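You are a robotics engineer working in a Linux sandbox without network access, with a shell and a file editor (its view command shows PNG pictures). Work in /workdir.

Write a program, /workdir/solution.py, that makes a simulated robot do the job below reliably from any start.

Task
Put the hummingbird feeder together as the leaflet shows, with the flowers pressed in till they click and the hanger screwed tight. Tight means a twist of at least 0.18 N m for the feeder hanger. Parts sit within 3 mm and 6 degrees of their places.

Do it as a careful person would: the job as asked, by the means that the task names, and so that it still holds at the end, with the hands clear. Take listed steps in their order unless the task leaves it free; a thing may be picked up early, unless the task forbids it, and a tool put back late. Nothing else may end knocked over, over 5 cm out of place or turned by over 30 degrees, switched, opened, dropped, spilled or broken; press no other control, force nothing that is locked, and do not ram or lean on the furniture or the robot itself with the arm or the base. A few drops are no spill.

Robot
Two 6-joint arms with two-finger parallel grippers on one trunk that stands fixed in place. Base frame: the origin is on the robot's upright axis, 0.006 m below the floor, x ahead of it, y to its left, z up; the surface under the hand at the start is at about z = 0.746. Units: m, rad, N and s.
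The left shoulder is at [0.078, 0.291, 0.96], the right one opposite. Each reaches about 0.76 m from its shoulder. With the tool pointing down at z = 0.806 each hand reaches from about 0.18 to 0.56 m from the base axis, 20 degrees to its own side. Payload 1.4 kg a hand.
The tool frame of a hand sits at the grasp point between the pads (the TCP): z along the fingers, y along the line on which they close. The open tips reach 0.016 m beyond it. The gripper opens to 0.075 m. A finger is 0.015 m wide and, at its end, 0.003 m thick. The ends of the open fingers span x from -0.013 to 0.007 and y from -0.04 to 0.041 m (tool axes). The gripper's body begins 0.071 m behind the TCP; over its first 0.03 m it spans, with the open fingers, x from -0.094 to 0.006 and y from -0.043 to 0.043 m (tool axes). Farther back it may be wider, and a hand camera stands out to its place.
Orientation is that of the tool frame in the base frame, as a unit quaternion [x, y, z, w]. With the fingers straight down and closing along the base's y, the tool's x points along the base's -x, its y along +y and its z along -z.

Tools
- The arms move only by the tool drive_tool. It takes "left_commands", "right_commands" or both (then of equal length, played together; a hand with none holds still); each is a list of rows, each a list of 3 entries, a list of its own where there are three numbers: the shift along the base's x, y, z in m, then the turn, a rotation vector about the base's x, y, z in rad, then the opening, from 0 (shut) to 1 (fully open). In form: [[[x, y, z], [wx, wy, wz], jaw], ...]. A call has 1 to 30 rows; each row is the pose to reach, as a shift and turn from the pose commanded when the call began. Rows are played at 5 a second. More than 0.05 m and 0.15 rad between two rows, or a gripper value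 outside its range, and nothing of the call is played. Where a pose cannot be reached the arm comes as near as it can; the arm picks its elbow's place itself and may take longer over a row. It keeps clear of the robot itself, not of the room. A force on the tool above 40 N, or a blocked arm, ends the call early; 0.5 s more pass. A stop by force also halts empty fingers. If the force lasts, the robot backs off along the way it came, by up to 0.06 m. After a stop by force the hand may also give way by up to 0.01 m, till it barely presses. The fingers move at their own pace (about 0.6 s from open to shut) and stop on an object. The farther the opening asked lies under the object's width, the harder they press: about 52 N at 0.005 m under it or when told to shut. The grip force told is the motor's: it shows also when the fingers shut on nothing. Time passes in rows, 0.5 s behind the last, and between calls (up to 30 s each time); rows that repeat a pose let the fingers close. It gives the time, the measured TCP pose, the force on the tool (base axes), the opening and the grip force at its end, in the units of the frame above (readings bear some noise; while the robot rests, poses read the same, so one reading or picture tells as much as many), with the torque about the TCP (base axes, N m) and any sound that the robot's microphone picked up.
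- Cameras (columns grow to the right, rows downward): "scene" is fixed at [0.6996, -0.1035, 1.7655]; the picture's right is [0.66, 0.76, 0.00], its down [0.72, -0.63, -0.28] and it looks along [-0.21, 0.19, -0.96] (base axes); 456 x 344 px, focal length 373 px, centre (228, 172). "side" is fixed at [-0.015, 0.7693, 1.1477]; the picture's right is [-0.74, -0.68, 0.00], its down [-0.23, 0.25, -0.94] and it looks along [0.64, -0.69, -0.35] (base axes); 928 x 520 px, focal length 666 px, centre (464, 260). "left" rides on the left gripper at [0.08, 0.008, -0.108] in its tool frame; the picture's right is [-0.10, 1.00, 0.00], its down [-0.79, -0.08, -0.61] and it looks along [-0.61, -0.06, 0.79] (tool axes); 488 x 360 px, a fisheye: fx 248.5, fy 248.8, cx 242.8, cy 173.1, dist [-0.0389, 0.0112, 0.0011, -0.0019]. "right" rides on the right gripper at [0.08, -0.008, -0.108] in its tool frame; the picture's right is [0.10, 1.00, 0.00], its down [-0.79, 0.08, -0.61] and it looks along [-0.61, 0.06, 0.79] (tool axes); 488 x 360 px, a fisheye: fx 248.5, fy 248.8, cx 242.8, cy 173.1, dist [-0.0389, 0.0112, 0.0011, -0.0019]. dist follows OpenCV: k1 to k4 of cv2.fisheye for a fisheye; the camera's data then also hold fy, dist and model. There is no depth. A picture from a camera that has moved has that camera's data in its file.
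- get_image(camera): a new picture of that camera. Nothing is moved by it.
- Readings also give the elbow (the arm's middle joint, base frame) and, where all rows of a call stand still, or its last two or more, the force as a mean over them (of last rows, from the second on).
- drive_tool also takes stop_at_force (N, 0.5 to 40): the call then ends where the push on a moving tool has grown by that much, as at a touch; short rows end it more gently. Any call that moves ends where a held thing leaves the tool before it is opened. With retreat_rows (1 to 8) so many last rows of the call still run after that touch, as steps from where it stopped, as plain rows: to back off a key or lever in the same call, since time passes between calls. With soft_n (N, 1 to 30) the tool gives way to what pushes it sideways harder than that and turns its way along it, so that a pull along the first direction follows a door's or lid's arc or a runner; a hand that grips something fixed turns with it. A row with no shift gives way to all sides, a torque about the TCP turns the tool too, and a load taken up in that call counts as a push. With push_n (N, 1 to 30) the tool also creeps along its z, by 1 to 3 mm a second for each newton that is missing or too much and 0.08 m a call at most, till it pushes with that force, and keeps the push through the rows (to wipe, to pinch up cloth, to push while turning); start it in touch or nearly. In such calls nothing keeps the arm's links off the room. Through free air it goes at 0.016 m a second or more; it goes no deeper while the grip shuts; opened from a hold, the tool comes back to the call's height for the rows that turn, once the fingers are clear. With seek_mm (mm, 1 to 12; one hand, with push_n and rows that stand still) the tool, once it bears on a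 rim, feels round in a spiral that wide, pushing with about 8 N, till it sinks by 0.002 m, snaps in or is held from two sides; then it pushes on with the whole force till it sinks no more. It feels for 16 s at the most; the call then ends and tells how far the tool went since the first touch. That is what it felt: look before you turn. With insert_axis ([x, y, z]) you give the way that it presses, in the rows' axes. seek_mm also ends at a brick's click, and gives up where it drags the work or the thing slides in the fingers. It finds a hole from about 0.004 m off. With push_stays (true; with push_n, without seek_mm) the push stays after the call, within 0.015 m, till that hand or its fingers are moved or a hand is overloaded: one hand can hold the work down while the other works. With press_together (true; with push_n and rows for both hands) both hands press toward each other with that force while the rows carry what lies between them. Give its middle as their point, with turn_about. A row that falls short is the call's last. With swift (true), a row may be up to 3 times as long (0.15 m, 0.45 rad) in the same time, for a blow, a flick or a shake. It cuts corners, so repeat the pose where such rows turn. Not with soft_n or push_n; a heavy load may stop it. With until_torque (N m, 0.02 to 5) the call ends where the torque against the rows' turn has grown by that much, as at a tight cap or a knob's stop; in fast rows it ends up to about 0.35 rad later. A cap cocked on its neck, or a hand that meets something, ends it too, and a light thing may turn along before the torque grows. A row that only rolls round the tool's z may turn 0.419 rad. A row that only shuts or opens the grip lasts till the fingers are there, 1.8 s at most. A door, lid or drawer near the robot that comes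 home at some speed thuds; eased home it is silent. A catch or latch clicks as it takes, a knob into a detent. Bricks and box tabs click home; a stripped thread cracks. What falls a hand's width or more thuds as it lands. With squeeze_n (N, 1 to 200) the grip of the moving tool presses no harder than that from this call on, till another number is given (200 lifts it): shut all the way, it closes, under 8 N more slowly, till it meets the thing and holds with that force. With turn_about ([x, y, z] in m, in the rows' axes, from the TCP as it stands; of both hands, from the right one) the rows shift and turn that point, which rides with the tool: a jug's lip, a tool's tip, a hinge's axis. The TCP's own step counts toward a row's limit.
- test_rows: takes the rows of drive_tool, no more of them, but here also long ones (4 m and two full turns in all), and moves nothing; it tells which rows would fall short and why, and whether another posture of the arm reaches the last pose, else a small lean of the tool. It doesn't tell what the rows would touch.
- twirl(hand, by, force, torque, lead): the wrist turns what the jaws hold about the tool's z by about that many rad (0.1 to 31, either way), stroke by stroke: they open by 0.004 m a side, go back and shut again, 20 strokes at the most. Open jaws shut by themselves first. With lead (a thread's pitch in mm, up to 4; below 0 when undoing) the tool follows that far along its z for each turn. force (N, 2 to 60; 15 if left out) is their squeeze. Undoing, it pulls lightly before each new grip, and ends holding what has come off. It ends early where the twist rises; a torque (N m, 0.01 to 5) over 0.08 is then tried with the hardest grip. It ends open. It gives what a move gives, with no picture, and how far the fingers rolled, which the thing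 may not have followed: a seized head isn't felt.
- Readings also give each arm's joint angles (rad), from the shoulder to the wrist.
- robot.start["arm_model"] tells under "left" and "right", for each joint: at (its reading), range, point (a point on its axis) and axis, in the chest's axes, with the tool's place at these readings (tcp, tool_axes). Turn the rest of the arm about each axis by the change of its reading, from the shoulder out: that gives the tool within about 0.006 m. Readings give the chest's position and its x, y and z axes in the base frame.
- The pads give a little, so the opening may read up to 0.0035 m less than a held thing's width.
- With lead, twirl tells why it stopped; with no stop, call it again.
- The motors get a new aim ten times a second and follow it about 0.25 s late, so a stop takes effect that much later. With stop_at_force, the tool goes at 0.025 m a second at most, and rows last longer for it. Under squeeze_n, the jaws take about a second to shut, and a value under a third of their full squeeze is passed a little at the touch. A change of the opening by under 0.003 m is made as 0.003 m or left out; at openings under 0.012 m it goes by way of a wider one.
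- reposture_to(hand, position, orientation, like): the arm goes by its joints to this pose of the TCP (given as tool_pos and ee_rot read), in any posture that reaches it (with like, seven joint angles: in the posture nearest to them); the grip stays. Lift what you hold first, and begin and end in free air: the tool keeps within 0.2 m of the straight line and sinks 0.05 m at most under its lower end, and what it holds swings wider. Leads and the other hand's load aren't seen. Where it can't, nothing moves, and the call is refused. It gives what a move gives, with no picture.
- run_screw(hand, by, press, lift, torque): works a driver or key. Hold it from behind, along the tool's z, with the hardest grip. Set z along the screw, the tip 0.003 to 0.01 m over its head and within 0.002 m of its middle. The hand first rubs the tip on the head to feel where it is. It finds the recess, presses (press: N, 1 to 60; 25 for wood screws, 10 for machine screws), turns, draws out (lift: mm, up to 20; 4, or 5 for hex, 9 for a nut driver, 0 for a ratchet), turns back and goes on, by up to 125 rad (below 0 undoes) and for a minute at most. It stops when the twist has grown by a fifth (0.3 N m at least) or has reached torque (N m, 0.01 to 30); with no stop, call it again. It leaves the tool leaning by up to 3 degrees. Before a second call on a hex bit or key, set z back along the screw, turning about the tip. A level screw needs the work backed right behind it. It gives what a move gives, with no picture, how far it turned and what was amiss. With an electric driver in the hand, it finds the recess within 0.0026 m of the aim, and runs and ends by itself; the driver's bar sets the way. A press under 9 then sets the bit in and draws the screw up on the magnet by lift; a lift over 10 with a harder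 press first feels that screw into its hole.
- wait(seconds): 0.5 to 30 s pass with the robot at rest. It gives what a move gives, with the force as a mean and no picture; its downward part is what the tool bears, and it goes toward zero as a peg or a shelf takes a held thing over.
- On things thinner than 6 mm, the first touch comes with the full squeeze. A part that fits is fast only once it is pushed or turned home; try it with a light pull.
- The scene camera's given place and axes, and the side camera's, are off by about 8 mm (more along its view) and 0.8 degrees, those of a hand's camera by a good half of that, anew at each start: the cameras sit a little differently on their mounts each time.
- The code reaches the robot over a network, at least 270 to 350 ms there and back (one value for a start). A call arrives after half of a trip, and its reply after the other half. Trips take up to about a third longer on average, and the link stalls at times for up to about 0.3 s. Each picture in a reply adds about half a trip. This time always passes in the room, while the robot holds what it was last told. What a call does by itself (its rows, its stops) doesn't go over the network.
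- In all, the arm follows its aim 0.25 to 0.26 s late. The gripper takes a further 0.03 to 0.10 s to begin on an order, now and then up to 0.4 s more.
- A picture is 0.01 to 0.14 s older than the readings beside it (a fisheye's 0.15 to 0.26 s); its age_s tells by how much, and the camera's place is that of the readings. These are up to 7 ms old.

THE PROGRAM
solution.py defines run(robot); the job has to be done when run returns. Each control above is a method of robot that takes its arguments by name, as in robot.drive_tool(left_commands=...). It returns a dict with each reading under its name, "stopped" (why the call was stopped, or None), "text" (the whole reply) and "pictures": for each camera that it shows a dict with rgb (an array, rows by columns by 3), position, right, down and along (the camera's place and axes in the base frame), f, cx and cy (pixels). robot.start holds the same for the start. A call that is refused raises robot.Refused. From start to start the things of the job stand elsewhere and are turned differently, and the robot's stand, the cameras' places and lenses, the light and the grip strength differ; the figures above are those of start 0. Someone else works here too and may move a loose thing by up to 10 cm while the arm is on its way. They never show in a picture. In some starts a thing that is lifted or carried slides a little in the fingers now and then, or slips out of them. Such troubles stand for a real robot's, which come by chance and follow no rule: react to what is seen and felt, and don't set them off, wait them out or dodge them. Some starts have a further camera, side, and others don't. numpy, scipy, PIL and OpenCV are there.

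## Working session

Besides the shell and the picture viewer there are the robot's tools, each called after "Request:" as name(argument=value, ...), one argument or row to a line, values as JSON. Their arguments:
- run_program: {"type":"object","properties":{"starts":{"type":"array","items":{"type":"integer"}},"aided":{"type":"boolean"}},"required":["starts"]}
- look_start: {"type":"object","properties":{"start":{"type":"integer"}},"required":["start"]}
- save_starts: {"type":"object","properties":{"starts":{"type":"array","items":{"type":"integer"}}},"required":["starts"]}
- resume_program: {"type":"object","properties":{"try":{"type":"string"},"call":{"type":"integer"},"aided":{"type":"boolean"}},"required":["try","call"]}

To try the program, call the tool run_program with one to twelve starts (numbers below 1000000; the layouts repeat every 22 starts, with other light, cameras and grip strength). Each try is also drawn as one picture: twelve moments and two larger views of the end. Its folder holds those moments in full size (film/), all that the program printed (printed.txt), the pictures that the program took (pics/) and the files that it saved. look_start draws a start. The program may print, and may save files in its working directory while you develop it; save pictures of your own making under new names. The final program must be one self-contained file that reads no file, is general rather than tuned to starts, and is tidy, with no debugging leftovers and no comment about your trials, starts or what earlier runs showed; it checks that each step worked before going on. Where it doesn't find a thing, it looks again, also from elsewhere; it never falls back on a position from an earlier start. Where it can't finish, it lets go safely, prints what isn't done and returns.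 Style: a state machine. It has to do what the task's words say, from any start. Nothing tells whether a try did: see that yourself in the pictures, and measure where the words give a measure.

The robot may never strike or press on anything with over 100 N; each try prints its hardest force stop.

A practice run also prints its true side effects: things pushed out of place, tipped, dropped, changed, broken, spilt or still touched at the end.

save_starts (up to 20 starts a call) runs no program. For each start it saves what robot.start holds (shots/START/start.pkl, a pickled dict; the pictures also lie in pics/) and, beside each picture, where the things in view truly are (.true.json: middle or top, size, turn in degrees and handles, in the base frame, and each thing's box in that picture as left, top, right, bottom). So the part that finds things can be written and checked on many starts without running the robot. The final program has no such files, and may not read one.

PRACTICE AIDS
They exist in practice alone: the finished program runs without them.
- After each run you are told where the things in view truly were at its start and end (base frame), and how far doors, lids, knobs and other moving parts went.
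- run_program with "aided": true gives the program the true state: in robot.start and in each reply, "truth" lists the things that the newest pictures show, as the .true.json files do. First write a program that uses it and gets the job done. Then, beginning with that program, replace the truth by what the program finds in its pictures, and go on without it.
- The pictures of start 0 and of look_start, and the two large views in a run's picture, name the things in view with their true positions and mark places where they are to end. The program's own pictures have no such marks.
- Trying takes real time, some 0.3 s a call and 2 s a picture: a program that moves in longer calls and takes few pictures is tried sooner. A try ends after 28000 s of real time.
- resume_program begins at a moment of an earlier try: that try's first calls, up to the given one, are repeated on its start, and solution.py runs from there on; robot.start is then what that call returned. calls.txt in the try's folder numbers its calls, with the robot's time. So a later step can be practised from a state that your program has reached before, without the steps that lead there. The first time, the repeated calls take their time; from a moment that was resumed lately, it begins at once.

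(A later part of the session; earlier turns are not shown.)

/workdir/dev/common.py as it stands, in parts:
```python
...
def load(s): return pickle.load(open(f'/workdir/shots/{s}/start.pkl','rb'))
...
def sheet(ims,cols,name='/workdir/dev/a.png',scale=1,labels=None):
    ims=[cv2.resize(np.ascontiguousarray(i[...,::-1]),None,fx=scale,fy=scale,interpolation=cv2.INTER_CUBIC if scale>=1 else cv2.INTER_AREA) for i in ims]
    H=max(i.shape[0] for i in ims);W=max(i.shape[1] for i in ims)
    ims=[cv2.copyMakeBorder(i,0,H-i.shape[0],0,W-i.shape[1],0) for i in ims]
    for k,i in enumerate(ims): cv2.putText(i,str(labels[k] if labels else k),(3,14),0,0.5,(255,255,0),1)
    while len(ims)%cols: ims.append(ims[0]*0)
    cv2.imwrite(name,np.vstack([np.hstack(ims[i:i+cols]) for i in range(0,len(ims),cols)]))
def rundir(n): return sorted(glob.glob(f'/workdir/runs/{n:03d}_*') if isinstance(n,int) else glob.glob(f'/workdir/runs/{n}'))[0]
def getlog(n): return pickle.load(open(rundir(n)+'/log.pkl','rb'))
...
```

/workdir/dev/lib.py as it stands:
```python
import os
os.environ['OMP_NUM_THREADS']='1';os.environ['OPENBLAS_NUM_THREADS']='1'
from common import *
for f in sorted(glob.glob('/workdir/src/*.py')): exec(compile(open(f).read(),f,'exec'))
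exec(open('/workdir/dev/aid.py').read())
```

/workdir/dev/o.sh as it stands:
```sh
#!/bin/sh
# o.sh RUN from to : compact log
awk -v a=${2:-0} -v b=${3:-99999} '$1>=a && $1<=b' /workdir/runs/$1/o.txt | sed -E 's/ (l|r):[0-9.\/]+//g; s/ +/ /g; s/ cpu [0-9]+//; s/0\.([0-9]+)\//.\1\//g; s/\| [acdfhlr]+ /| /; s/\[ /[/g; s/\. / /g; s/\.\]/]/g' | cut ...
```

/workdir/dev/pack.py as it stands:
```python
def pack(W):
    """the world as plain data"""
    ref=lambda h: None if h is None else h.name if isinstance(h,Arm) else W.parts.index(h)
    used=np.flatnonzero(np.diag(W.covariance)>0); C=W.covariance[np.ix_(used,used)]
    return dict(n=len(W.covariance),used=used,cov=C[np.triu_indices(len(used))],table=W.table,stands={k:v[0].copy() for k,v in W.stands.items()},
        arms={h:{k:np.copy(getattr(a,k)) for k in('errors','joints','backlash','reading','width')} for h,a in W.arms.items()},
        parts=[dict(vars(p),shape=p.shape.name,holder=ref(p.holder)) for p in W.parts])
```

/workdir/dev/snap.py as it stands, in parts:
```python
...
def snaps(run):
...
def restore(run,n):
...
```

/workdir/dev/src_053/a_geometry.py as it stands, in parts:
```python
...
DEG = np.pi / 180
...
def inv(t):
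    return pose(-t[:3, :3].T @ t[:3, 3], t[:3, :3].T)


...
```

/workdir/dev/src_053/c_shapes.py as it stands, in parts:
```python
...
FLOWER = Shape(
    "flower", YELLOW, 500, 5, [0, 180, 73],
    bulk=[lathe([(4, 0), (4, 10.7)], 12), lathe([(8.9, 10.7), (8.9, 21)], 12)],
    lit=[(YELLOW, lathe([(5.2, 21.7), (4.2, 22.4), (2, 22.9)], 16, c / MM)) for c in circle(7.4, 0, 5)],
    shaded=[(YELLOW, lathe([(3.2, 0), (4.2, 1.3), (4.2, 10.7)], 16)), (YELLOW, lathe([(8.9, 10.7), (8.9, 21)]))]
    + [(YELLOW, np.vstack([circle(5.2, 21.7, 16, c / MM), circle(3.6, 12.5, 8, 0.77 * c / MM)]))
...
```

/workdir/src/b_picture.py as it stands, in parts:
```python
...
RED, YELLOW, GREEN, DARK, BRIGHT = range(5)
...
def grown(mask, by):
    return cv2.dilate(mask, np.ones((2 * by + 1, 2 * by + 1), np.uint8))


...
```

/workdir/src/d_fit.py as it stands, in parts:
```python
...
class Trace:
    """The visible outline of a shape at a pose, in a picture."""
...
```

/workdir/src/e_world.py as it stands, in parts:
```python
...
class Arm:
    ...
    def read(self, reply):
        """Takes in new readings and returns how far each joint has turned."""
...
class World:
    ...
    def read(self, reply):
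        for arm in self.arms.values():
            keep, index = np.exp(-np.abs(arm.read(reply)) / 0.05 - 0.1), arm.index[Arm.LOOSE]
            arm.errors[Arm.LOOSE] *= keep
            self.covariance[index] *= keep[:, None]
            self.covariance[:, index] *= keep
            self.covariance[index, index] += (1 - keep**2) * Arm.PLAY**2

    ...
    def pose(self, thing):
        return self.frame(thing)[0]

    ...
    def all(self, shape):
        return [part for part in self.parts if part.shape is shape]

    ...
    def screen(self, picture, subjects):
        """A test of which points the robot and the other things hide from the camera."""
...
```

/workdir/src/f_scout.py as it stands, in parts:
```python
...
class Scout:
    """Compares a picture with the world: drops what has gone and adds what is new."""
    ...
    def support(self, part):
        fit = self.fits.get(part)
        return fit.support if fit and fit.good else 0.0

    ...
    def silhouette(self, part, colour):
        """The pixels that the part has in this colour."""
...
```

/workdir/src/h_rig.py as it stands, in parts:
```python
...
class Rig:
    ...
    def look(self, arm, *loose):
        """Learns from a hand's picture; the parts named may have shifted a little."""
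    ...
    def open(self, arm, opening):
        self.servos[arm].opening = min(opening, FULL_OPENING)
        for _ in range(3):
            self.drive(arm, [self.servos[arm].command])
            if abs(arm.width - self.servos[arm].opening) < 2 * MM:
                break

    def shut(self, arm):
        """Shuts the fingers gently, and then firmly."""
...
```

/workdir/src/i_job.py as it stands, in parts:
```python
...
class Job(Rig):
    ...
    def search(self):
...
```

```bash
cd /workdir && sed -n 95,483p src/e_world.py
```

```text
        tool, points, axes = self.kinematics.chain(joints)
        weights = [(1, 15, points[1:3].mean(0)), (2, 10, points[2:4].mean(0)), (3, 4.5, points[4]),
                   (4, 4, apply(tool, [-0.044, 0, -0.16])), (5, 7, apply(tool, [-0.04, 0, -0.09]))]
        load = sum(-w * cross(axes, at - points)[:, 2] * (np.arange(6) <= j) for j, w, at in weights)
        sag = load[:, None] * np.array([[0, 1, 0, 0, 0, 0], [0, 0, 1, 0, 0, 0], [0, 0, 0, 1, 1, 1]]).T
        hang = np.tanh(load / 0.05) * [0, 0, 0, 0.0022, 0.0017, 0.003] + self.backlash * np.eye(6)[0]
        e = self.errors
        true_joints = joints + e[self.OFFSET] + sag @ e[self.SAG] + e[self.LOOSE] + hang
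        true = self.stand @ self.kinematics.chain(true_joints)[0] @ inv(tool) @ reading
        by_joint = self.kinematics.jacobian(true_joints)
        by_base = lever(true[:3, 3] - self.kinematics.base)[:, :5]
        by_stretch = np.kron(np.maximum(self.KNEES - joints[2], 0), np.kron(np.eye(2), rot(axes[0] * joints[0])))
        return (moved(true, by_stretch @ e[self.STRETCH]),
                np.hstack([by_joint, by_base, by_joint @ sag, by_joint, np.zeros((6, 6)), by_stretch]))

    @property
    def tool(self):
        return self.model(self.reading, self.joints)[0]

    def reading_for(self, tool):
        """The reading at which the tool truly has this pose."""
        reading = tool @ inv(self.tool) @ self.reading
        for _ in range(3):
            reading = tool @ inv(self.model(reading, self.kinematics.solve(reading)[0])[0]) @ reading
        return reading

    def joints_for(self, tool):
        return self.kinematics.solve(self.reading_for(tool))[0]

    def posture(self, tools):
        """Rough joint readings for true tool poses, and the least room to any limit."""
        return self.kinematics.solve(inv(self.stand) @ tools, self.errors[self.OFFSET])

    def keeps_apart(self, tool):
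        """Whether the hand would stay clear of its own shoulder, of the trunk and of the other, parked arm."""
        kinematics = self.kinematics
        wrist, camera = apply(tool, [kinematics.wrist, self.given_mount[:3, 3]])
        parked = kinematics.base * [1, -1, 1] + EX * 0.17
        return (kinematics.distance(camera) > 0.088 and kinematics.distance(wrist) > 0.125
                and kinematics.bearing(wrist) * self.side > -68 * DEG and norm((wrist - parked)[:2]) > 0.19)

    @lru_cache(maxsize=8)
    def links(self, joints):
        """Solids round the upper arm, the forearm, the wrist link and its motor."""
        tool, p, _ = self.kinematics.chain(joints + self.errors[self.OFFSET])
        p, wrist = apply(self.stand, p), apply(self.stand @ tool, self.kinematics.wrist)
        motor = wrist + 1.9 * (p[4] - wrist)
        links = (p[1], p[2], 48), (p[2], p[3], 45), (p[3], wrist, 42), (wrist, motor, 34)
        return [Hull(bar(*link)) for link in links]


class Part:
    """A thing; its pose is relative to its holder: the table (None), an arm or another part."""

    def __init__(self, shape, at, index):
        self.shape, self.local, self.index = shape, at, index
        self.holder = None
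        self.spin_known = False
        self.proof = 0.0             # the greatest share of its whole outline that a picture has borne out
        self.done = False            # it is home on the feeder
        self.clicked = False
        self.presses = 0
        self.failures = []           # the tool poses with which the work on it has gone wrong

    def rides_on(self, holder):
        return self.holder is holder or (isinstance(self.holder, Part) and self.holder.rides_on(holder))


class World:
    """Estimates the arms' and cameras' errors, the table's height and the parts' poses."""

    def __init__(self, start):
        self.covariance = np.zeros((0, 0))
        self.arms = {hand: Arm(hand, start, self.grow(Arm.DEVIATION)) for hand in HANDS}
        self.stands = {name: (np.zeros(6), self.grow([0.012] * 3 + [0.012] * 3))
                       for name in start["pictures"] if name not in HANDS}
        self.table, self.table_index = 0.74, self.grow([0.012])
        self.parts = []
        self.slots = [self.grow([0] * 6) for _ in range(18)]
        self.fallen = set()          # kinds of part that may have come to lie in any way

    def grow(self, deviations):
        count = len(self.covariance)
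        self.covariance = np.pad(self.covariance, (0, len(deviations)))
        self.covariance[count:, count:] = np.diag(np.square(deviations))
        return np.arange(count, len(self.covariance))

    def blank(self, rows=6):
        return np.zeros((rows, len(self.covariance)))

    def read(self, reply):
        for arm in self.arms.values():
            keep, index = np.exp(-np.abs(arm.read(reply)) / 0.05 - 0.1), arm.index[Arm.LOOSE]
            arm.errors[Arm.LOOSE] *= keep
            self.covariance[index] *= keep[:, None]
            self.covariance[:, index] *= keep
            self.covariance[index, index] += (1 - keep**2) * Arm.PLAY**2

    def frame(self, thing):
        """The pose of an arm's tool or of a part, and its change with the filter's state."""
        change = self.blank()
        if thing is None:
            return np.eye(4), change
        if isinstance(thing, Arm):
            at, change[:, thing.index] = thing.model(thing.reading, thing.joints)
            return at, change
        return self.carried(thing.holder, thing.local, thing.index)

    def carried(self, holder, local, index):
        base, change = self.frame(holder)
        change = lever(base[:3, :3] @ local[:3, 3]) @ change
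        change[:, index] += np.kron(np.eye(2), base[:3, :3])
        return base @ local, change

    def pose(self, thing):
        return self.frame(thing)[0]

    def middle(self, part):
        return apply(self.pose(part), part.shape.middle)

    def aim(self, picture):
        """Gives the picture its camera's true pose; returns that pose's change with the state."""
        if picture.name in self.arms:
            arm = self.arms[picture.name]
            picture.pose, change = self.carried(arm, arm.mount, arm.index[Arm.MOUNT])
        else:
            error, index = self.stands[picture.name]
            picture.pose, change = moved(picture.given, error), self.blank()
            change[:, index] = np.eye(6)
        return change

    def learn(self, rows, information, pull):
        """Kalman update from evidence, in information form, about rows @ state."""
        shared = self.covariance @ rows.T
        gain = shared @ np.linalg.inv(np.eye(len(rows)) + information @ rows @ shared)
        step = gain @ pull
        self.covariance -= gain @ information @ shared.T
        self.covariance = (self.covariance + self.covariance.T) / 2
        self.table += step[self.table_index[0]]
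        for arm in self.arms.values():
            arm.errors += step[arm.index]
        for error, index in self.stands.values():
            error += step[index]
        for part in self.parts:
            part.local = moved(part.local, step[part.index])

    def assume(self, rows, misses, deviations):
        weights = 1 / np.square(deviations)
        self.learn(np.atleast_2d(rows), np.diag(weights), weights * misses)

    def reset(self, part, holder, local, spread):
        """Forgets all about a part's pose and starts again from this one."""
        part.holder, part.local = holder, local
        self.covariance[part.index] = 0
        self.covariance[:, part.index] = 0
        self.covariance[np.ix_(part.index, part.index)] = spread

    def loosen(self, part, spread):
        """Allows for an unknown step (base axes, about its middle) of the part on its holder."""
        into = (np.kron(np.eye(2), self.pose(part.holder)[:3, :3].T)
                @ lever(self.pose(part)[:3, 3] - self.middle(part)))
        self.covariance[np.ix_(part.index, part.index)] += into @ spread @ into.T

    def all(self, shape):
        return [part for part in self.parts if part.shape is shape]

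    def one(self, shape):
        return next(iter(self.all(shape)), None)

    def riders(self, holder):
        """All that an arm or a part carries, large things first."""
        return [part for shape in COUNTS for part in self.all(shape) if part.rides_on(holder)]

    def missing(self):
        return [shape for shape in COUNTS if len(self.all(shape)) < COUNTS[shape]]

    def unfinished(self):
        """The shapes that are not all home yet, in the leaflet's order."""
        return [shape for shape in SEATS if sum(part.done for part in self.all(shape)) < COUNTS[shape]]

    def forget_spins(self, holder):
        """Allows for a part, and all that rides on it, having turned by any angle."""
        for part in [holder] + self.riders(holder):
            part.spin_known = False

    def add(self, shape):
        free = [slot for slot in self.slots if all(slot is not part.index for part in self.parts)]
        self.parts.append(Part(shape, np.eye(4), free[0] if free else self.grow([0] * 6)))
        return self.parts[-1]

    def remove(self, lost):
        self.parts = [part for part in self.parts if part is not lost and not part.rides_on(lost)]

    def reach(self, places):
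        """How far places are from the nearer arm."""
        return np.min([arm.kinematics.distance(places) for arm in self.arms.values()], 0)

    def seats(self, shape):
        """The free places on the feeder for this kind of part: (holder, point in the holder's frame)."""
        dish, cover = self.one(DISH), self.one(COVER)
        if shape is FLOWER:
            seats = [(cover, port + EZ * SEATS[shape]) for port in PORTS] if cover and cover.done else []
        else:
            seats = [(dish, EZ * SEATS[shape])] if dish else []
        return [(holder, point) for holder, point in seats if not any(
            part.holder is holder and norm(part.local[:3, 3] - point) < 0.02 for part in self.all(shape))]

    def put_in(self, part, seat, doubt):
        """Starts again from a seat on the feeder, with a height that is known to so many mm."""
        self.reset(part, seat[0], pose(seat[1]), spread_of([0.5, 0.5, doubt], [doubt, doubt, 10]))
        part.spin_known = False

    def bench(self):
        """The bench's frame: at the rack, with x along it and y away from the robot."""
        at = self.pose(self.one(RACK))
        away = np.arctan2(at[1, 3], at[0, 3])
        heading = away + wrap(np.arctan2(at[1, 1], at[0, 1]) - away, np.pi)
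        return pose(at[:3, 3], rot(EZ * (heading - np.pi / 2)))

    def on_bench(self, places, inset):
        bench = self.bench()
        local = (places[..., :2] - bench[:2, 3]) @ bench[:2, :2]
        return ((local > BENCH_TOP[0] + inset) & (local < BENCH_TOP[1] - inset)).all(-1)

    def table_places(self):
        """A grid of places within reach and well inside the bench's edges."""
        places = np.mgrid[-0.2:0.8:0.01, -1:1:0.01].reshape(2, -1).T
        return places[self.on_bench(places, 0.1) & (self.reach(places) < 0.65)]

    def walls(self):
        """A point on each wall and the way into it; without the rack, the robot keeps to its own width."""
        if self.all(RACK):
            return [(apply(self.bench(), EX * WALL), self.bench()[:3, 0])]
        return [(side * EY * PLATFORM.corners[:, 1].max(), side * EY) for side in (1, -1)]

    def put_down(self, part, at, doubt):
        """Starts again from a pose that is known to so many mm."""
        self.reset(part, None, at, spread_of([doubt] * 3, [10] * 3))
        part.spin_known = part.shape in (RACK, LEAFLET) or (part.shape is HANGER and tilt_of(at) > 1)
        if self.rests(part):
            self.settle(part)
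        else:
            self.assume(self.frame(part)[1][2], 0.0, [6 * MM])

    def rests(self, part):
        """Whether the part lies on the table alone, and leans on nothing else."""
        at, shape = self.pose(part), part.shape
        doubt = np.sqrt(self.covariance[self.table_index[0], self.table_index[0]])
        return (apply(at, shape.points)[:, 2].min() < self.table + 5 * MM + 2 * doubt
                and abs(shape.rest_near(at) - tilt_of(at)) < {DISH: 3, COVER: 4}.get(shape, 6) * DEG)

    def settle(self, part):
        """Uses that the part rests on the table."""
        for _ in range(2):
            at, change = self.frame(part)
            tilt = part.shape.rest_near(at)
            up = EZ * np.cos(tilt) + unit(at[2, :3] * [part.shape is not HANGER, 1, 0]) * np.sin(tilt)
            rows, misses = change[3:5], turn_onto(at[:3, :3] @ up, EZ)[:2]
            if np.sin(tilt) > 0.1 and part.shape is not HANGER:      # free to roll
                hinge = unit(cross(EZ, at[:3, 2]))[None, :2]
                rows, misses = hinge @ rows, hinge @ misses
            self.assume(rows, misses, np.full(len(rows), 0.015 if np.sin(tilt) > 0.1 else 0.001))
            at, change = self.frame(part)
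            change[2, self.table_index] -= 1
            self.assume(change[2], self.table - (part.shape.points @ up).min() - at[2, 3], [0.3 * MM])

    def attach(self, part, holder):
        """From now on the part moves with this holder."""
        at, change = self.frame(part)
        base, base_change = self.frame(holder)
        transfer = np.eye(len(self.covariance))
        transfer[part.index] = (np.kron(np.eye(2), base[:3, :3].T)
                                @ (change - lever(at[:3, 3] - base[:3, 3]) @ base_change))
        self.covariance = transfer @ self.covariance @ transfer.T
        part.holder, part.local = holder, inv(base) @ at

    def solids(self, without):
        return [(inv(self.pose(part)), part.shape.screens, 0.5 * MM) for part in self.parts if part not in without]

    def screen(self, picture, subjects):
        """A test of which points the robot and the other things hide from the camera."""
        solids = self.solids(subjects) + [(np.eye(4), [PLATFORM], 0)]
        for arm in self.arms.values():
            own, into = arm.name == picture.name, inv(arm.tool)
            if arm not in subjects:
                held = any(part.holder is arm for part in self.parts if part in subjects)
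                gripper = gripper_at(arm.width + (6 * MM if held else 0))
                solids.append((into, gripper.hulls[:-2] if own else gripper.hulls, (1 if own else 2) * MM))
            if not own:
                solids.append((np.eye(4), arm.links(tuple(arm.joints.round(2))), 0))
        return partial(hidden_by, solids, picture.pose[:3, 3])

    def relative(self, picture, thing, middle):
        """A thing's pose, and how its place before the camera changes with the state."""
        camera = self.aim(picture)
        at, change = self.frame(thing)
        middle = apply(at, middle)
        return at, lever(middle - at[:3, 3]) @ change - lever(middle - picture.pose[:3, 3]) @ camera

    def match(self, picture, part, extra=0.0):
        """Fits a part to the picture, without learning from it yet."""
        shape = part.shape
        at, rows = self.relative(picture, part, shape.middle)
        spread = rows @ self.covariance @ rows.T + 0.3 * slack_of(shape, (at - picture.pose)[:3, 3]) + extra
        hidden = self.screen(picture, [part])
        fits = [Fit(picture, shape, at, spread, hidden)]
        if self.may_spin(part, fits[0]):
            others = spins(shape, at, {DISH: 12, COVER: 8}.get(shape, 4))[1:]
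            fits += [Fit(picture, shape, spun, spread, hidden) for spun in others]
        return Fit.best(fits, 4)

    def may_spin(self, part, fit):
        """Whether the part's turn is an open question; a mere glimpse must not turn all that it carries."""
        return not part.spin_known and (fit.share > 0.5 or not self.riders(part))

    def accept(self, part, fit):
        part.local, part.proof = inv(self.pose(part.holder)) @ fit.start, max(part.proof, fit.proof)
        _, rows = self.relative(fit.picture, part, part.shape.middle)
        slack = slack_of(part.shape, (fit.pose - fit.picture.pose)[:3, 3])
        trust = np.linalg.inv(np.eye(6) + fit.information @ slack)
        self.learn(rows, trust @ fit.information, trust @ fit.pull)
        self.aim(fit.picture)
        if self.may_spin(part, fit):
            steady = not isinstance(part.holder, Part) or part.holder.spin_known
            part.spin_known = steady and len(fit.trace) > 35 and fit.share > 0.5 and fit.picture.name in HANDS
            self.loosen(part, spread_of([0] * 3, [0, 0, 3 if part.spin_known else 8], self.pose(part)[:3, :3]))

    def see_fingers(self, picture):
        """Finds the camera's place on the gripper from the outline of the fingers."""
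        arm = self.arms[picture.name]
        at, rows = self.relative(picture, arm, Gripper.middle)
        fit = Fit(picture, gripper_at(arm.width), at, rows @ self.covariance @ rows.T, self.screen(picture, [arm]))
        if fit.finish().support > 0.6 and fit.surprise < 30:
            self.learn(rows, fit.information, fit.pull)

    def size(self, picture, part):
        """The part's radius in pixels."""
        return part.shape.radius / norm(self.middle(part) - picture.pose[:3, 3]) * picture.focal[0]

    def follow_flowers(self, picture, cover, lost):
        """Turns the cover to where the picture shows the flowers that hide its ports."""
        angles, at = wrap(np.arange(180) * 2 * DEG), self.pose(cover)
        flowers = [part for part in self.parts if part.holder is cover]
        if not flowers or unit((picture.pose - at)[:3, 3])[2] < 0.4:
            return
        heads = sum(np.abs(wrap(angles - np.arctan2(*flower.local[1::-1, 3]))) < 14 * DEG for flower in flowers)
        ring = apply(at, circle(45, 19, len(angles)))
        px = picture.pixels(ring)
        seen = picture.shows(px) & ~self.screen(picture, flowers)(ring)
        yellow = seen * (2 * sample(picture.mask[YELLOW], px) - 1)
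        worth = np.array([yellow @ np.roll(heads, i) for i in range(len(angles))]) - 2 * np.abs(angles)
        misses = np.array([(yellow < 0) @ np.roll(heads, i) for i in range(len(angles))])
        near = (worth - 1e3 * (np.abs(angles) > 36 * DEG)).argmax()
        best = worth.argmax() if (lost or seen.mean() > 0.85) and misses[near] > misses[worth.argmax()] + 8 else near
        if worth[best] > 7 and misses[0] > misses[best] + 3:
            cover.local = cover.local @ pose(axes=rot(EZ * angles[best]))
            self.loosen(cover, spread_of([0] * 3, [0, 0, 3]))

    def see_in_turn(self, picture, parts):
        fits = {}
        for part in parts:
            fit, lost = self.match(picture, part), not part.spin_known
            if part.shape in (FLOWER, COVER) and not lost and fit.share > 0.5 and fit.support < 0.65:
                part.spin_known = False
                fit = self.match(picture, part)
            if fit.good:
                self.accept(part, fit)
            if fit.good and part.shape is COVER:
                self.follow_flowers(picture, part, lost)
            fits[part] = fit
        return fits

    def agreement(self, picture, parts):
        """How well the picture would bear the parts out, if they were fitted in this order."""
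        scratch, parts = deepcopy((self, parts), {id(shape): shape for shape in COUNTS})
        return sum(fit.support**2 for fit in scratch.see_in_turn(picture, parts).values() if fit.good)

    def see(self, picture):
        """Learns from every part that the picture shows where it is expected; returns the fits."""
        parts = sorted((part for part in self.parts if self.size(picture, part) > 7),
                       key=lambda part: -self.size(picture, part))
        turn = self.aim(picture)[3:]
        if parts and np.trace(turn @ self.covariance @ turn.T) > (1 * DEG)**2:
            # The first fit sets the camera's aim, so that one leads with which the others agree best.
            orders = [[lead] + [part for part in parts if part is not lead] for lead in parts[:5]]
            parts = max(orders, key=partial(self.agreement, picture))
        return self.see_in_turn(picture, parts)
```

```bash
cd /workdir/dev && cat snap.py; python3 - <<'E'
import pickle,numpy as np
S=pickle.load(open('/workdir/runs/055_start8044/snaps.pkl','rb'))
for n in sorted(S):
    if 178<=n<=242:
        s=S[n]; P=s['parts']
        out=[]
        for p in P:
            if p['shape'] in('flower',) and isinstance(p['holder'],int):
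                l=p['local']; out.append(f"{np.degrees(np.arctan2(l[1,3],l[0,3])):.0f}{'D' if p['done'] else ''}{'C' if p['clicked'] else ''}")
            if p['shape'] in('dish','cover'):
                l=p['local']; out.append(f"{p['shape']}:{np.degrees(np.arctan2(l[1,0],l[0,0])):.0f}{'' if p['spin_known'] else '?'}")
        print(n,out)
E
```

```text
"""restore(run,n) -> (Job, Picture) in the current src, as the run's program had it when picture n came"""
from lib import *
import sys,functools
@functools.lru_cache(1)
def snaps(run):
    f=rundir(run)+'/snaps.pkl'
    if not os.path.exists(f):
        import replay,io,contextlib
        ns=replay.program(rundir(run)+'/solution.py'); exec(open('/workdir/dev/pack.py').read(),ns); S={}; pic=ns['Rig'].picture
        def g(s,c): r=pic(s,c); S[ns['RP'].i]=ns['pack'](s.world); return r
        ns['Rig'].picture=g
        with contextlib.redirect_stdout(io.StringIO()): replay.play(run,ns)
        pickle.dump(S,open(f,'wb'))
    return pickle.load(open(f,'rb')),getlog(run)
def restore(run,n):
    S,L=snaps(run); s=S[n]; J=Job(type('R',(),dict(start=L[0][2]))); W=J.world; k=len(s['used'])
    C=np.zeros((k,k)); C[np.triu_indices(k)]=s['cov']; C=C+np.triu(C,1).T; W.covariance=np.zeros((s['n'],)*2); W.covariance[np.ix_(s['used'],s['used'])]=C
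    W.table=s['table']
    for k,v in s['stands'].items(): W.stands[k][0][:]=v
    for h,a in s['arms'].items():
        for k,v in a.items(): setattr(W.arms[h],k,v.copy() if v.ndim else float(v))
        J.servos[W.arms[h]].restart()
    W.parts=[Part(None,None,None) for _ in s['parts']]
    for p,d in zip(W.parts,s['parts']):
        vars(p).update(d); p.shape={q.name:q for q in COUNTS}[d['shape']]; h=d['holder']; p.holder=None if h is None else W.arms[h] if isinstance(h,str) else W.parts[h]
    c=L[n][1]['camera']; P=Picture(c,L[n][2]['pictures'][c]); W.aim(P); J.truth=[t for t in L[n][2].get('truth',[]) if t['name'] in KIND]
    return J,P
def overlay(fit,size=300,wide=.62):
    P=fit.picture; t=Trace(P,fit.shape,fit.pose,fit.hidden); off,st=P.edges(t.px,t.normals,t.colours,2); ok=(np.abs(off)<.8)&(st>2.5)
    c=(t.px.max(0)+t.px.min(0))/2; q=np.ptp(t.px,axis=0).max()*wide+4; k=size/2/q
    im=cv2.warpAffine(np.clip(P.rgb*1.3,0,255).astype(np.uint8),np.array([[k,0,size/2-k*c[0]],[0,k,size/2-k*c[1]]]),(size,size),flags=cv2.INTER_CUBIC)
    for u,o in zip(t.px,ok): cv2.circle(im,tuple(int(v) for v in ((u-c)*k+size/2)*16),20,(0,255,255) if o else (255,0,255),-1,cv2.LINE_AA,4)
    return im
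if __name__=='__main__':
    ims=[];lab=[]
    for a in sys.argv[2:]:
        n,k=a.split(':'); J,P=restore(sys.argv[1],int(n))
        for p,f in J.world.see(P).items():
            if p.shape.name[0] in k and f.share>.15: ims.append(overlay(f)); lab.append(f'{n} {f.support:.2f}')
    sheet(ims,min(4,len(ims)),labels=lab)
180 ['cover:4', 'dish:-17', '-0DC', '-72DC', '144C', '-144DC']
181 ['cover:5', 'dish:-18', '-0DC', '-72DC', '144DC', '-144DC']
183 ['cover:5', 'dish:-18', '-0DC', '-72DC', '144DC', '-144DC']
185 ['cover:5', 'dish:-18', '-0DC', '-72DC', '144DC', '-144DC']
190 ['cover:5', 'dish:-18', '-0DC', '-72DC', '144DC', '-144DC']
194 ['cover:5', 'dish:-18', '-0DC', '-72DC', '144DC', '-144DC']
199 ['cover:5?', 'dish:-18?', '-0DC', '-72DC', '144DC', '-144DC']
200 ['cover:-33?', 'dish:21?', '-0DC', '-72DC', '144DC', '-144DC']
202 ['cover:5?', 'dish:-16?', '-0DC', '-72DC', '144DC', '-144DC']
204 ['cover:-23?', 'dish:-65?', '-0DC', '-72DC', '144DC', '-144DC']
206 ['cover:-23?', 'dish:-65?', '-0DC', '-72DC', '144DC', '-144DC']
210 ['cover:-23?', 'dish:-65?', '-0DC', '-72DC', '144DC', '-144DC']
212 ['cover:-22?', 'dish:-65?', '-0DC', '-72DC', '144DC', '-144DC']
218 ['cover:-18', 'dish:-69', '-0DC', '-73DC', '144DC', '-144DC']
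219 ['cover:-17', 'dish:-70', '-0DC', '-72DC', '144DC', '-144DC', '72']
220 ['cover:-17', 'dish:-70', '-0DC', '-72DC', '144DC', '-144DC', '72']
232 ['cover:-17', 'dish:-70', '-0DC', '-72DC', '144DC', '-144DC', '72']
237 ['cover:-16?', 'dish:-70?', '-0DC', '-72DC', '144DC', '-144DC', '72']
238 ['cover:-50?', 'dish:-108', '-0DC', '-72DC', '144DC', '-144DC', '72']
239 ['cover:-51?', 'dish:-107', '-0DC', '-72DC', '144DC', '-144DC', '72']
241 ['cover:-51?', 'dish:-107', '-0DC', '-72DC', '144DC', '-144DC', '72']
```

```bash
cd /workdir/dev && cat > t58.py <<'E'
from snap import *
run='055_start8044'; ims=[];lab=[]
for n in (199,202,218,237,241,254):
    J,P=restore(run,n); W=J.world; S=Scout(W,P)
    for p in W.all(FLOWER):
        if p.holder is not None and not isinstance(p.holder,Arm) and not S.support(p) and p in S.fits:
            tr=Trace(P,FLOWER,W.pose(p),W.screen(P,[p])); inside=S.silhouette(p,YELLOW); score=P.score[YELLOW]
            if inside.any():
                tinge = score > np.median(score[grown(inside, 8) > 0]) + 7
                g=grown(inside,2)>0
                print(n,'share',round(tr.share,2),'mask',P.mask[YELLOW][g].sum()/inside.sum(),'tinge',tinge[g].sum()/inside.sum(),'bleach',(P.bleach>20)[g].sum()/inside.sum())
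    ims.append(cv2.resize(np.clip(P.rgb,0,255).astype(np.uint8),(488,360))); lab.append(str(n))
sheet(ims,3,labels=lab)
E
python3 t58.py
```

```text
199 share 0.27 mask 0.5767195767195767 tinge 0.9312169312169312 bleach 0.0
218 share 0.0 mask 0.0 tinge 0.008333333333333333 bleach 0.0
237 share 0.85 mask 0.0 tinge 0.0 bleach 0.0
241 share 0.79 mask 0.0 tinge 0.0 bleach 0.0
254 share 0.83 mask 0.0 tinge 0.0 bleach 0.0
```

View /workdir/dev/a.png

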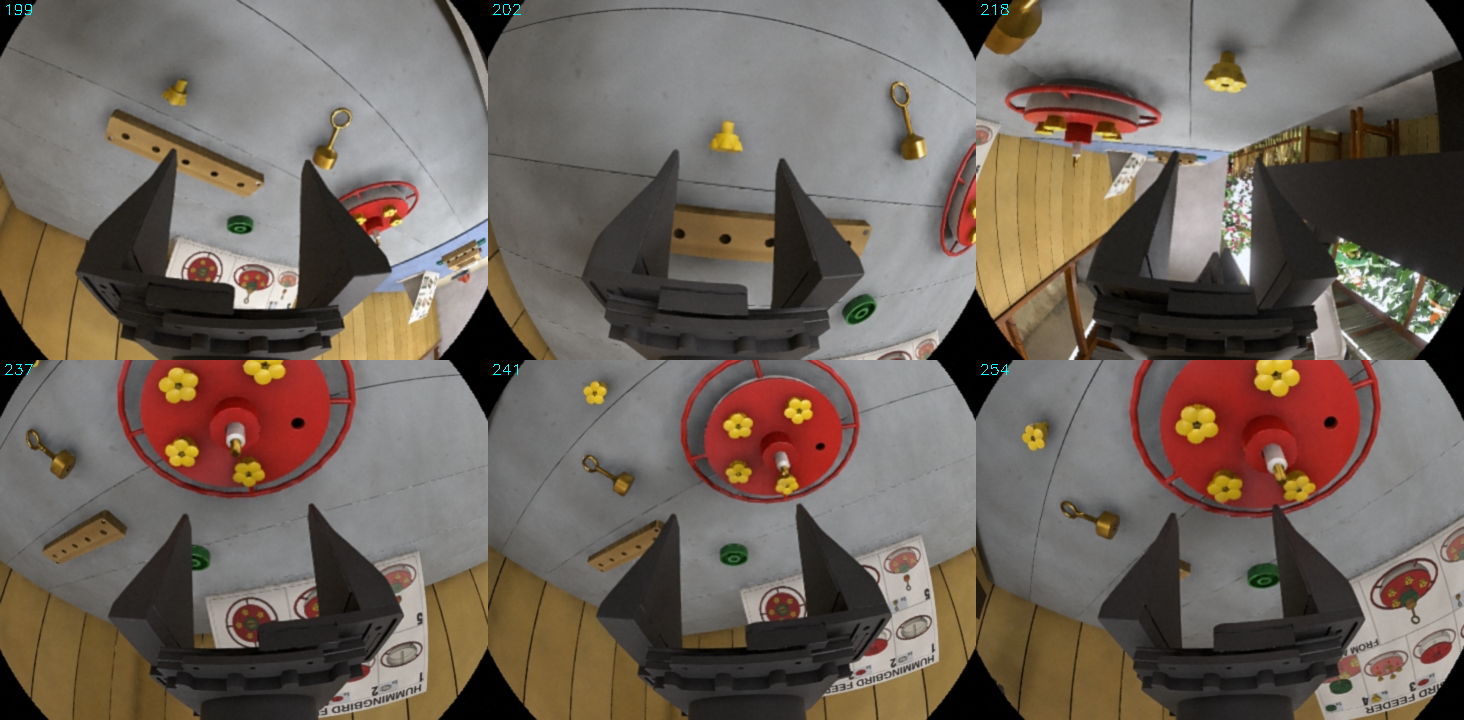

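```bash
cd /workdir/dev && cat > t59.py <<'E'
from snap import *
import re
for run in sys.argv[1:]:
    L=getlog(run); lines=open(rundir(run)+'/o.txt').read().split('\n')
    for i,l in enumerate(lines):
        if '== CLICK' in l:
            n=int(l.split()[0])
            goal=[x for x in lines[:i] if ' goal ' in x][-1]; look=[x for x in lines[:i] if ' look ' in x][-1]; shut=[x for x in lines[:i] if ' shut ' in x][-1]
            h='left' if ' goal l' in goal else 'right'
            R0=Rotation.from_quat(L[n][2][h+'_ee_rot']); out=[]; p0=np.array(L[n][2][h+'_tool_pos'])
            for k in range(n+1,n+8):
                if L[k][0]!='drive_tool' or L[k][2][h+'_grasp_force']<20: break
                p=L[k][2]; d=(R0.inv()*Rotation.from_quat(p[h+'_ee_rot'])).as_rotvec()/DEG
                out.append(f"{p[h+'_wrist_force'][2]:.0f}N z{(p[h+'_tool_pos'][2]-p0[2])*1e3:.1f} ({d[0]:.0f},{d[1]:.0f}){' '+p['heard'].upper() if p.get('heard') else ''}")
            print(run[-4:],n,re.search(r'p-?\d+',goal).group(),re.search(r't\d+ e.*',look).group().split()[0],look.split()[-1],shut.split()[2],'|',' ; '.join(out))
E
python3 t59.py 055_start804{0,1,2,3,4,5}
```

```text
8040 92 p20 t0 T1 [21.6] | 3N z-4.4 (0,0) ; 8N z-5.6 (-0,0) ; 11N z-7.5 (0,1) SNAP ; 4N z-5.1 (-0,0)
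8040 125 p20 t0 T2 [22.0] | 2N z-1.3 (0,-0) ; 8N z-2.4 (-0,0) ; 11N z-3.5 (0,0) SNAP ; 2N z-2.0 (0,-0)
8040 153 p20 t0 T2 [22.0] | 2N z-3.0 (0,0) ; 8N z-5.0 (0,0) SNAP ; 2N z-3.6 (-0,-0)
8040 196 p35 t0 T2 [22.0] | 2N z-2.2 (0,-0) ; 6N z-3.8 (0,0) ; 13N z-4.8 (0,0) ; 14N z-4.8 (0,0) ; -0N z1.0 (1,-2) ; -1N z40.7 (2,-4)
8040 235 p20 t0 T2 [22.0] | 2N z-2.8 (-0,-0) ; 9N z-4.1 (0,-0) ; 12N z-5.5 (0,-0) SNAP ; 0N z-3.6 (-0,-0)
8040 273 p45 t0 T1 [21.6] | 2N z-3.7 (-0,-0) ; 8N z-6.5 (0,0) SNAP ; 1N z-4.7 (-0,0)
8041 98 p20 t0 T2 [21.8] | 2N z-0.9 (0,0) ; 7N z-2.4 (0,0) ; 10N z-4.0 (0,1) SNAP ; 1N z-2.0 (0,0)
8041 126 p20 t0 T1 [22.1] | -1N z-3.3 (-0,-0) ; 6N z-5.4 (-0,0) ; 10N z-6.9 (0,0) SNAP ; 2N z-3.9 (0,-0)
8041 153 p20 t0 T1 [21.6] | 3N z-5.4 (0,0) ; 9N z-6.7 (-0,0) ; 12N z-8.4 (-0,0) SNAP ; 0N z-6.1 (-0,-0)
8041 185 p15 t0 T1 [22.1] | 1N z-1.4 (-0,-0) ; 5N z-3.9 (0,0) SNAP ; 0N z-1.7 (0,0)
8041 214 p20 t0 T1 [21.8] | 2N z-4.5 (-0,-0) ; 8N z-6.0 (-0,-0) ; 11N z-7.1 (0,0) ; 15N z-8.0 (0,0) ; 19N z-9.4 (0,0) ; 4N z-4.4 (-0,-1)
8042 141 p20 t0 T2 [22.7] | 3N z-3.2 (-0,-0) ; 8N z-5.0 (0,-0) SNAP ; 3N z-4.1 (0,-0)
8042 173 p20 t0 T2 [22.4] | 2N z-2.7 (-0,0) ; 8N z-4.6 (-0,0) ; 12N z-5.6 (0,0) SNAP ; 0N z-3.5 (0,0)
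8042 224 p20 t0 T1 [22.2] | 1N z-4.6 (-0,0) ; 8N z-5.5 (-0,0) ; 12N z-6.8 (0,0) SNAP ; 1N z-4.7 (0,0)
8042 258 p35 t0 T3 [21.8] | 2N z-0.9 (-0,-0) ; 7N z-1.7 (-0,-0) ; 12N z-2.9 (-0,-0) ; 17N z-3.5 (-0,0) ; 21N z-4.6 (-0,1) ; 3N z-0.7 (-1,-0)
8042 373 p45 t0 T2 [22.0] | 2N z-0.6 (0,-0) ; 8N z-3.3 (-0,0) SNAP ; 1N z-2.1 (0,-0)
8043 103 p20 t0 T1 [22.1] | 4N z-1.8 (-0,-0) ; 9N z-3.0 (0,-0) ; 13N z-3.9 (0,0) SNAP ; 2N z-2.0 (0,-0)
8043 134 p20 t0 T1 [22.1] | 2N z-3.6 (0,-0) ; 7N z-5.0 (0,-0) SNAP ; -0N z-4.7 (0,-0)
8043 163 p20 t0 T2 [22.4] | 2N z-1.7 (0,0) ; 6N z-2.9 (-0,0) SNAP ; 1N z-2.9 (0,0)
8043 192 p20 t0 T2 [22.1] | 4N z-2.7 (-0,-0) ; 9N z-3.9 (0,0) SNAP ; 0N z-3.6 (0,-0)
8043 242 p40 t1 T2 [21.8] | 3N z-2.4 (-0,-1) ; 9N z-3.7 (-0,-0) SNAP ; 1N z-3.2 (-0,-1)
8044 83 p25 t0 T2 [22.0] | 1N z0.0 (0,-0) ; 7N z-3.8 (0,0) SNAP ; 1N z-1.4 (0,-0)
8044 116 p20 t1 T0 [22.3] | -0N z-0.3 (0,0) ; 8N z-1.9 (-0,0) ; 12N z-3.3 (-0,0) SNAP ; 1N z-1.0 (-0,0)
8044 146 p25 t0 T1 [22.0] | 1N z-0.7 (-0,-0) ; 9N z-3.0 (-0,0) SNAP ; 0N z-2.0 (-0,0)
8044 174 p30 t0 T2 [22.3] | 1N z-0.4 (-0,-0) ; 7N z-3.8 (0,0) SNAP ; 1N z-1.2 (0,-0)
8044 437 p30 t1 T1 [22.0] | 2N z-1.9 (-0,-1) ; 8N z-4.1 (-0,-1) ; 12N z-7.1 (0,-2) ; 16N z-8.2 (-0,-2) ; 18N z-9.6 (0,-2) ; 1N z-5.8 (0,-2) SNAP
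8045 84 p20 t0 T2 [22.6] | 2N z-2.5 (-0,-0) ; 6N z-4.3 (0,-0) ; 12N z-4.8 (0,-0) ; 16N z-5.9 (0,0) ; 21N z-6.8 (1,0) ; 3N z-2.5 (0,-1)
8045 125 p20 t0 T1 [21.8] | 2N z-1.8 (0,-0) ; 8N z-2.9 (0,-0) ; 10N z-4.8 (0,-0) SNAP ; 2N z-2.3 (0,-0)
8045 156 p30 t0 T2 [22.4] | 2N z-2.0 (0,-0) ; 7N z-3.0 (-0,-0) ; 11N z-4.1 (-0,-0) ; 17N z-4.7 (-0,0) ; 20N z-6.2 (0,1) ; 2N z-2.0 (-0,-1)
8045 196 p30 t0 T1 [21.8] | 1N z-0.6 (-0,-0) ; 4N z-2.6 (-0,0) SNAP ; 4N z-1.5 (-1,-0)
8045 250 p40 t1 T2 [21.8] | 2N z-1.3 (-0,-0) ; 8N z-3.4 (-0,0) ; 11N z-3.7 (-0,0) ; 15N z-4.7 (-0,0) ; 19N z-5.7 (0,1) SNAP ; 1N z-1.7 (-0,-0) POP
```

```bash
cd /workdir/dev && ./o.sh 055_start8041 | grep -n "SETBACK" | head -3; ./o.sh 055_start8041 270 420 | grep -v "== SEARCH" | cut -c1-170 | head -70
```

```text
241:271 !! SETBACK set_down stopped in row 24 (left hand): the held thing left the tool; the comma
288:323 !! SETBACK approach the hanger is not where it was
308:340 !! SETBACK approach the hanger is not where it was
270 look r94 H50 | [496 -118 776] t101 e[-1 -0 0] T101
270 == CARRY hanger t 504
270 goal l [310 250 761] y0 p-35 t15 r0 g20 c1.2 SET_DOWN
270 == SET_DOWN hanger t 504
271 !! SETBACK set_down stopped in row 24 (left hand): the held thing left the tool; the comma
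271 == RECOVER hanger t 514
272 push 0 dev [2.9 -0.3 0.9] F [-1 -0 0] M 0.01
275 scout left d89 c86 r68 a92 f79 f79 f78 | miss h -
277 scout left d80 c84 r73 a86 f83 f85 f77 f88 | miss h -
279 scout left l82 d87 f82 | miss h -
281 scout left l75 d78 c86 | miss h -
283 scout scene l79 r77 d95 c96 a93 | miss h -
285 scout left d84 c84 a92 f78 f83 f68 | miss h -
287 scout left d79 c81 r71 a86 f83 f84 f80 f86 | miss h -
289 scout left l87 d90 c96 a82 f89 f84 | miss h -
291 scout left l71 d79 c85 f78 | miss h -
293 scout left l67 d95 r72 f87 | miss h -
295 scout left l70 | miss h -
297 scout left d82 c91 r77 a86 f78 f85 | miss h -
299 scout left d74 c84 r72 a85 f82 f83 f85 f86 | miss h -
301 scout left l80 d86 f86 | miss h -
303 scout left l79 d80 c86 | miss h -
305 scout left l71 | miss h -
307 scout left l79 d83 c81 a92 f81 f81 f60 f71 | miss h -
309 scout left | miss h -
311 scout left | miss h -
313 scout scene l79 r80 d95 c95 a93 | miss h -
315 scout right r76 d80 c82 f76 f64 f53 | miss h -
318 scout left d78 c80 r72 a87 f79 f85 f79 f85 | miss h -
320 adopt? hanger 0.57 [403 224 751] 102
320 scout left l86 d91 c97 a84 f91 f74 h57 | miss -
320 known h[402 223 753] t101 e[-3 0 -4] T92
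320 == CHOOSE hanger t 620
321 scout scene l80 r75 d94 c97 a94 | miss -
321 == APPROACH hanger t 620
323 scout left d77 c95 a81 H38! f80 f80 f81 | miss [402 223 753] t101 e[-3 -0 -4] T92
323 removed hanger [370 206 760]
323 !! SETBACK approach the hanger is not where it was
323 pick hanger l [380 211 758] y28 p-30 t-101 r0 g20 c1.0
323 == RECOVER hanger t 628
324 push 0 dev [0.6 0.2 0.1] F [-0 -0 0] M -0.04
327 scout left d81 c85 r66 a85 f81 f83 f77 f79 | miss h -
329 scout left d78 c85 r71 a84 f82 f86 f75 f86 | miss h -
331 scout left l80 d85 f85 | miss h -
333 scout left l78 d80 c85 | miss h -
335 scout scene l78 r76 d96 c96 a95 | miss h -
337 adopt? hanger 0.57 [404 221 752] 102
337 scout left d83 c84 a91 f77 f78 f81 h56 | miss -
337 known h[404 221 753] t102 e[-1 -2 -4] T92
337 == CHOOSE hanger t 659
338 scout scene l79 r77 d92 c92 a94 | miss -
338 == APPROACH hanger t 659
340 scout left d71 c93 a84 H30! f75 f79 f79 f73 | miss [404 221 753] t102 e[-1 -2 -4] T92
340 removed hanger [370 208 760]
340 !! SETBACK approach the hanger is not where it was
340 pick hanger l [381 212 758] y22 p-30 t-102 r0 g20 c1.0
340 == RECOVER hanger t 668
341 push 0 dev [-0.9 0.4 -0.4] F [-1 0 0] M -0.02
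344 scout left d81 c87 r69 a83 f79 f82 f79 f81 | miss h -
346 scout left d79 c84 r71 a86 f85 f87 f80 f85 | miss h -
348 scout left l80 d86 f85 | miss h -
350 scout left l78 d79 c85 | miss h -
352 scout scene l80 r75 d95 c96 a97 | miss h -
354 scout left d84 c84 a92 f85 f81 f74 | miss h -
356 scout left d81 c80 r70 a86 f77 f82 f83 f87 | miss h -
358 scout left l87 d89 c97 a84 f91 f81 | miss h -
360 scout left l70 d79 c83 f81 | miss h -
362 scout left l66 d95 r73 f88 | miss h -
364 scout left l68 | miss h -
366 scout left d81 c92 r76 a87 f81 f83 | miss h -
```

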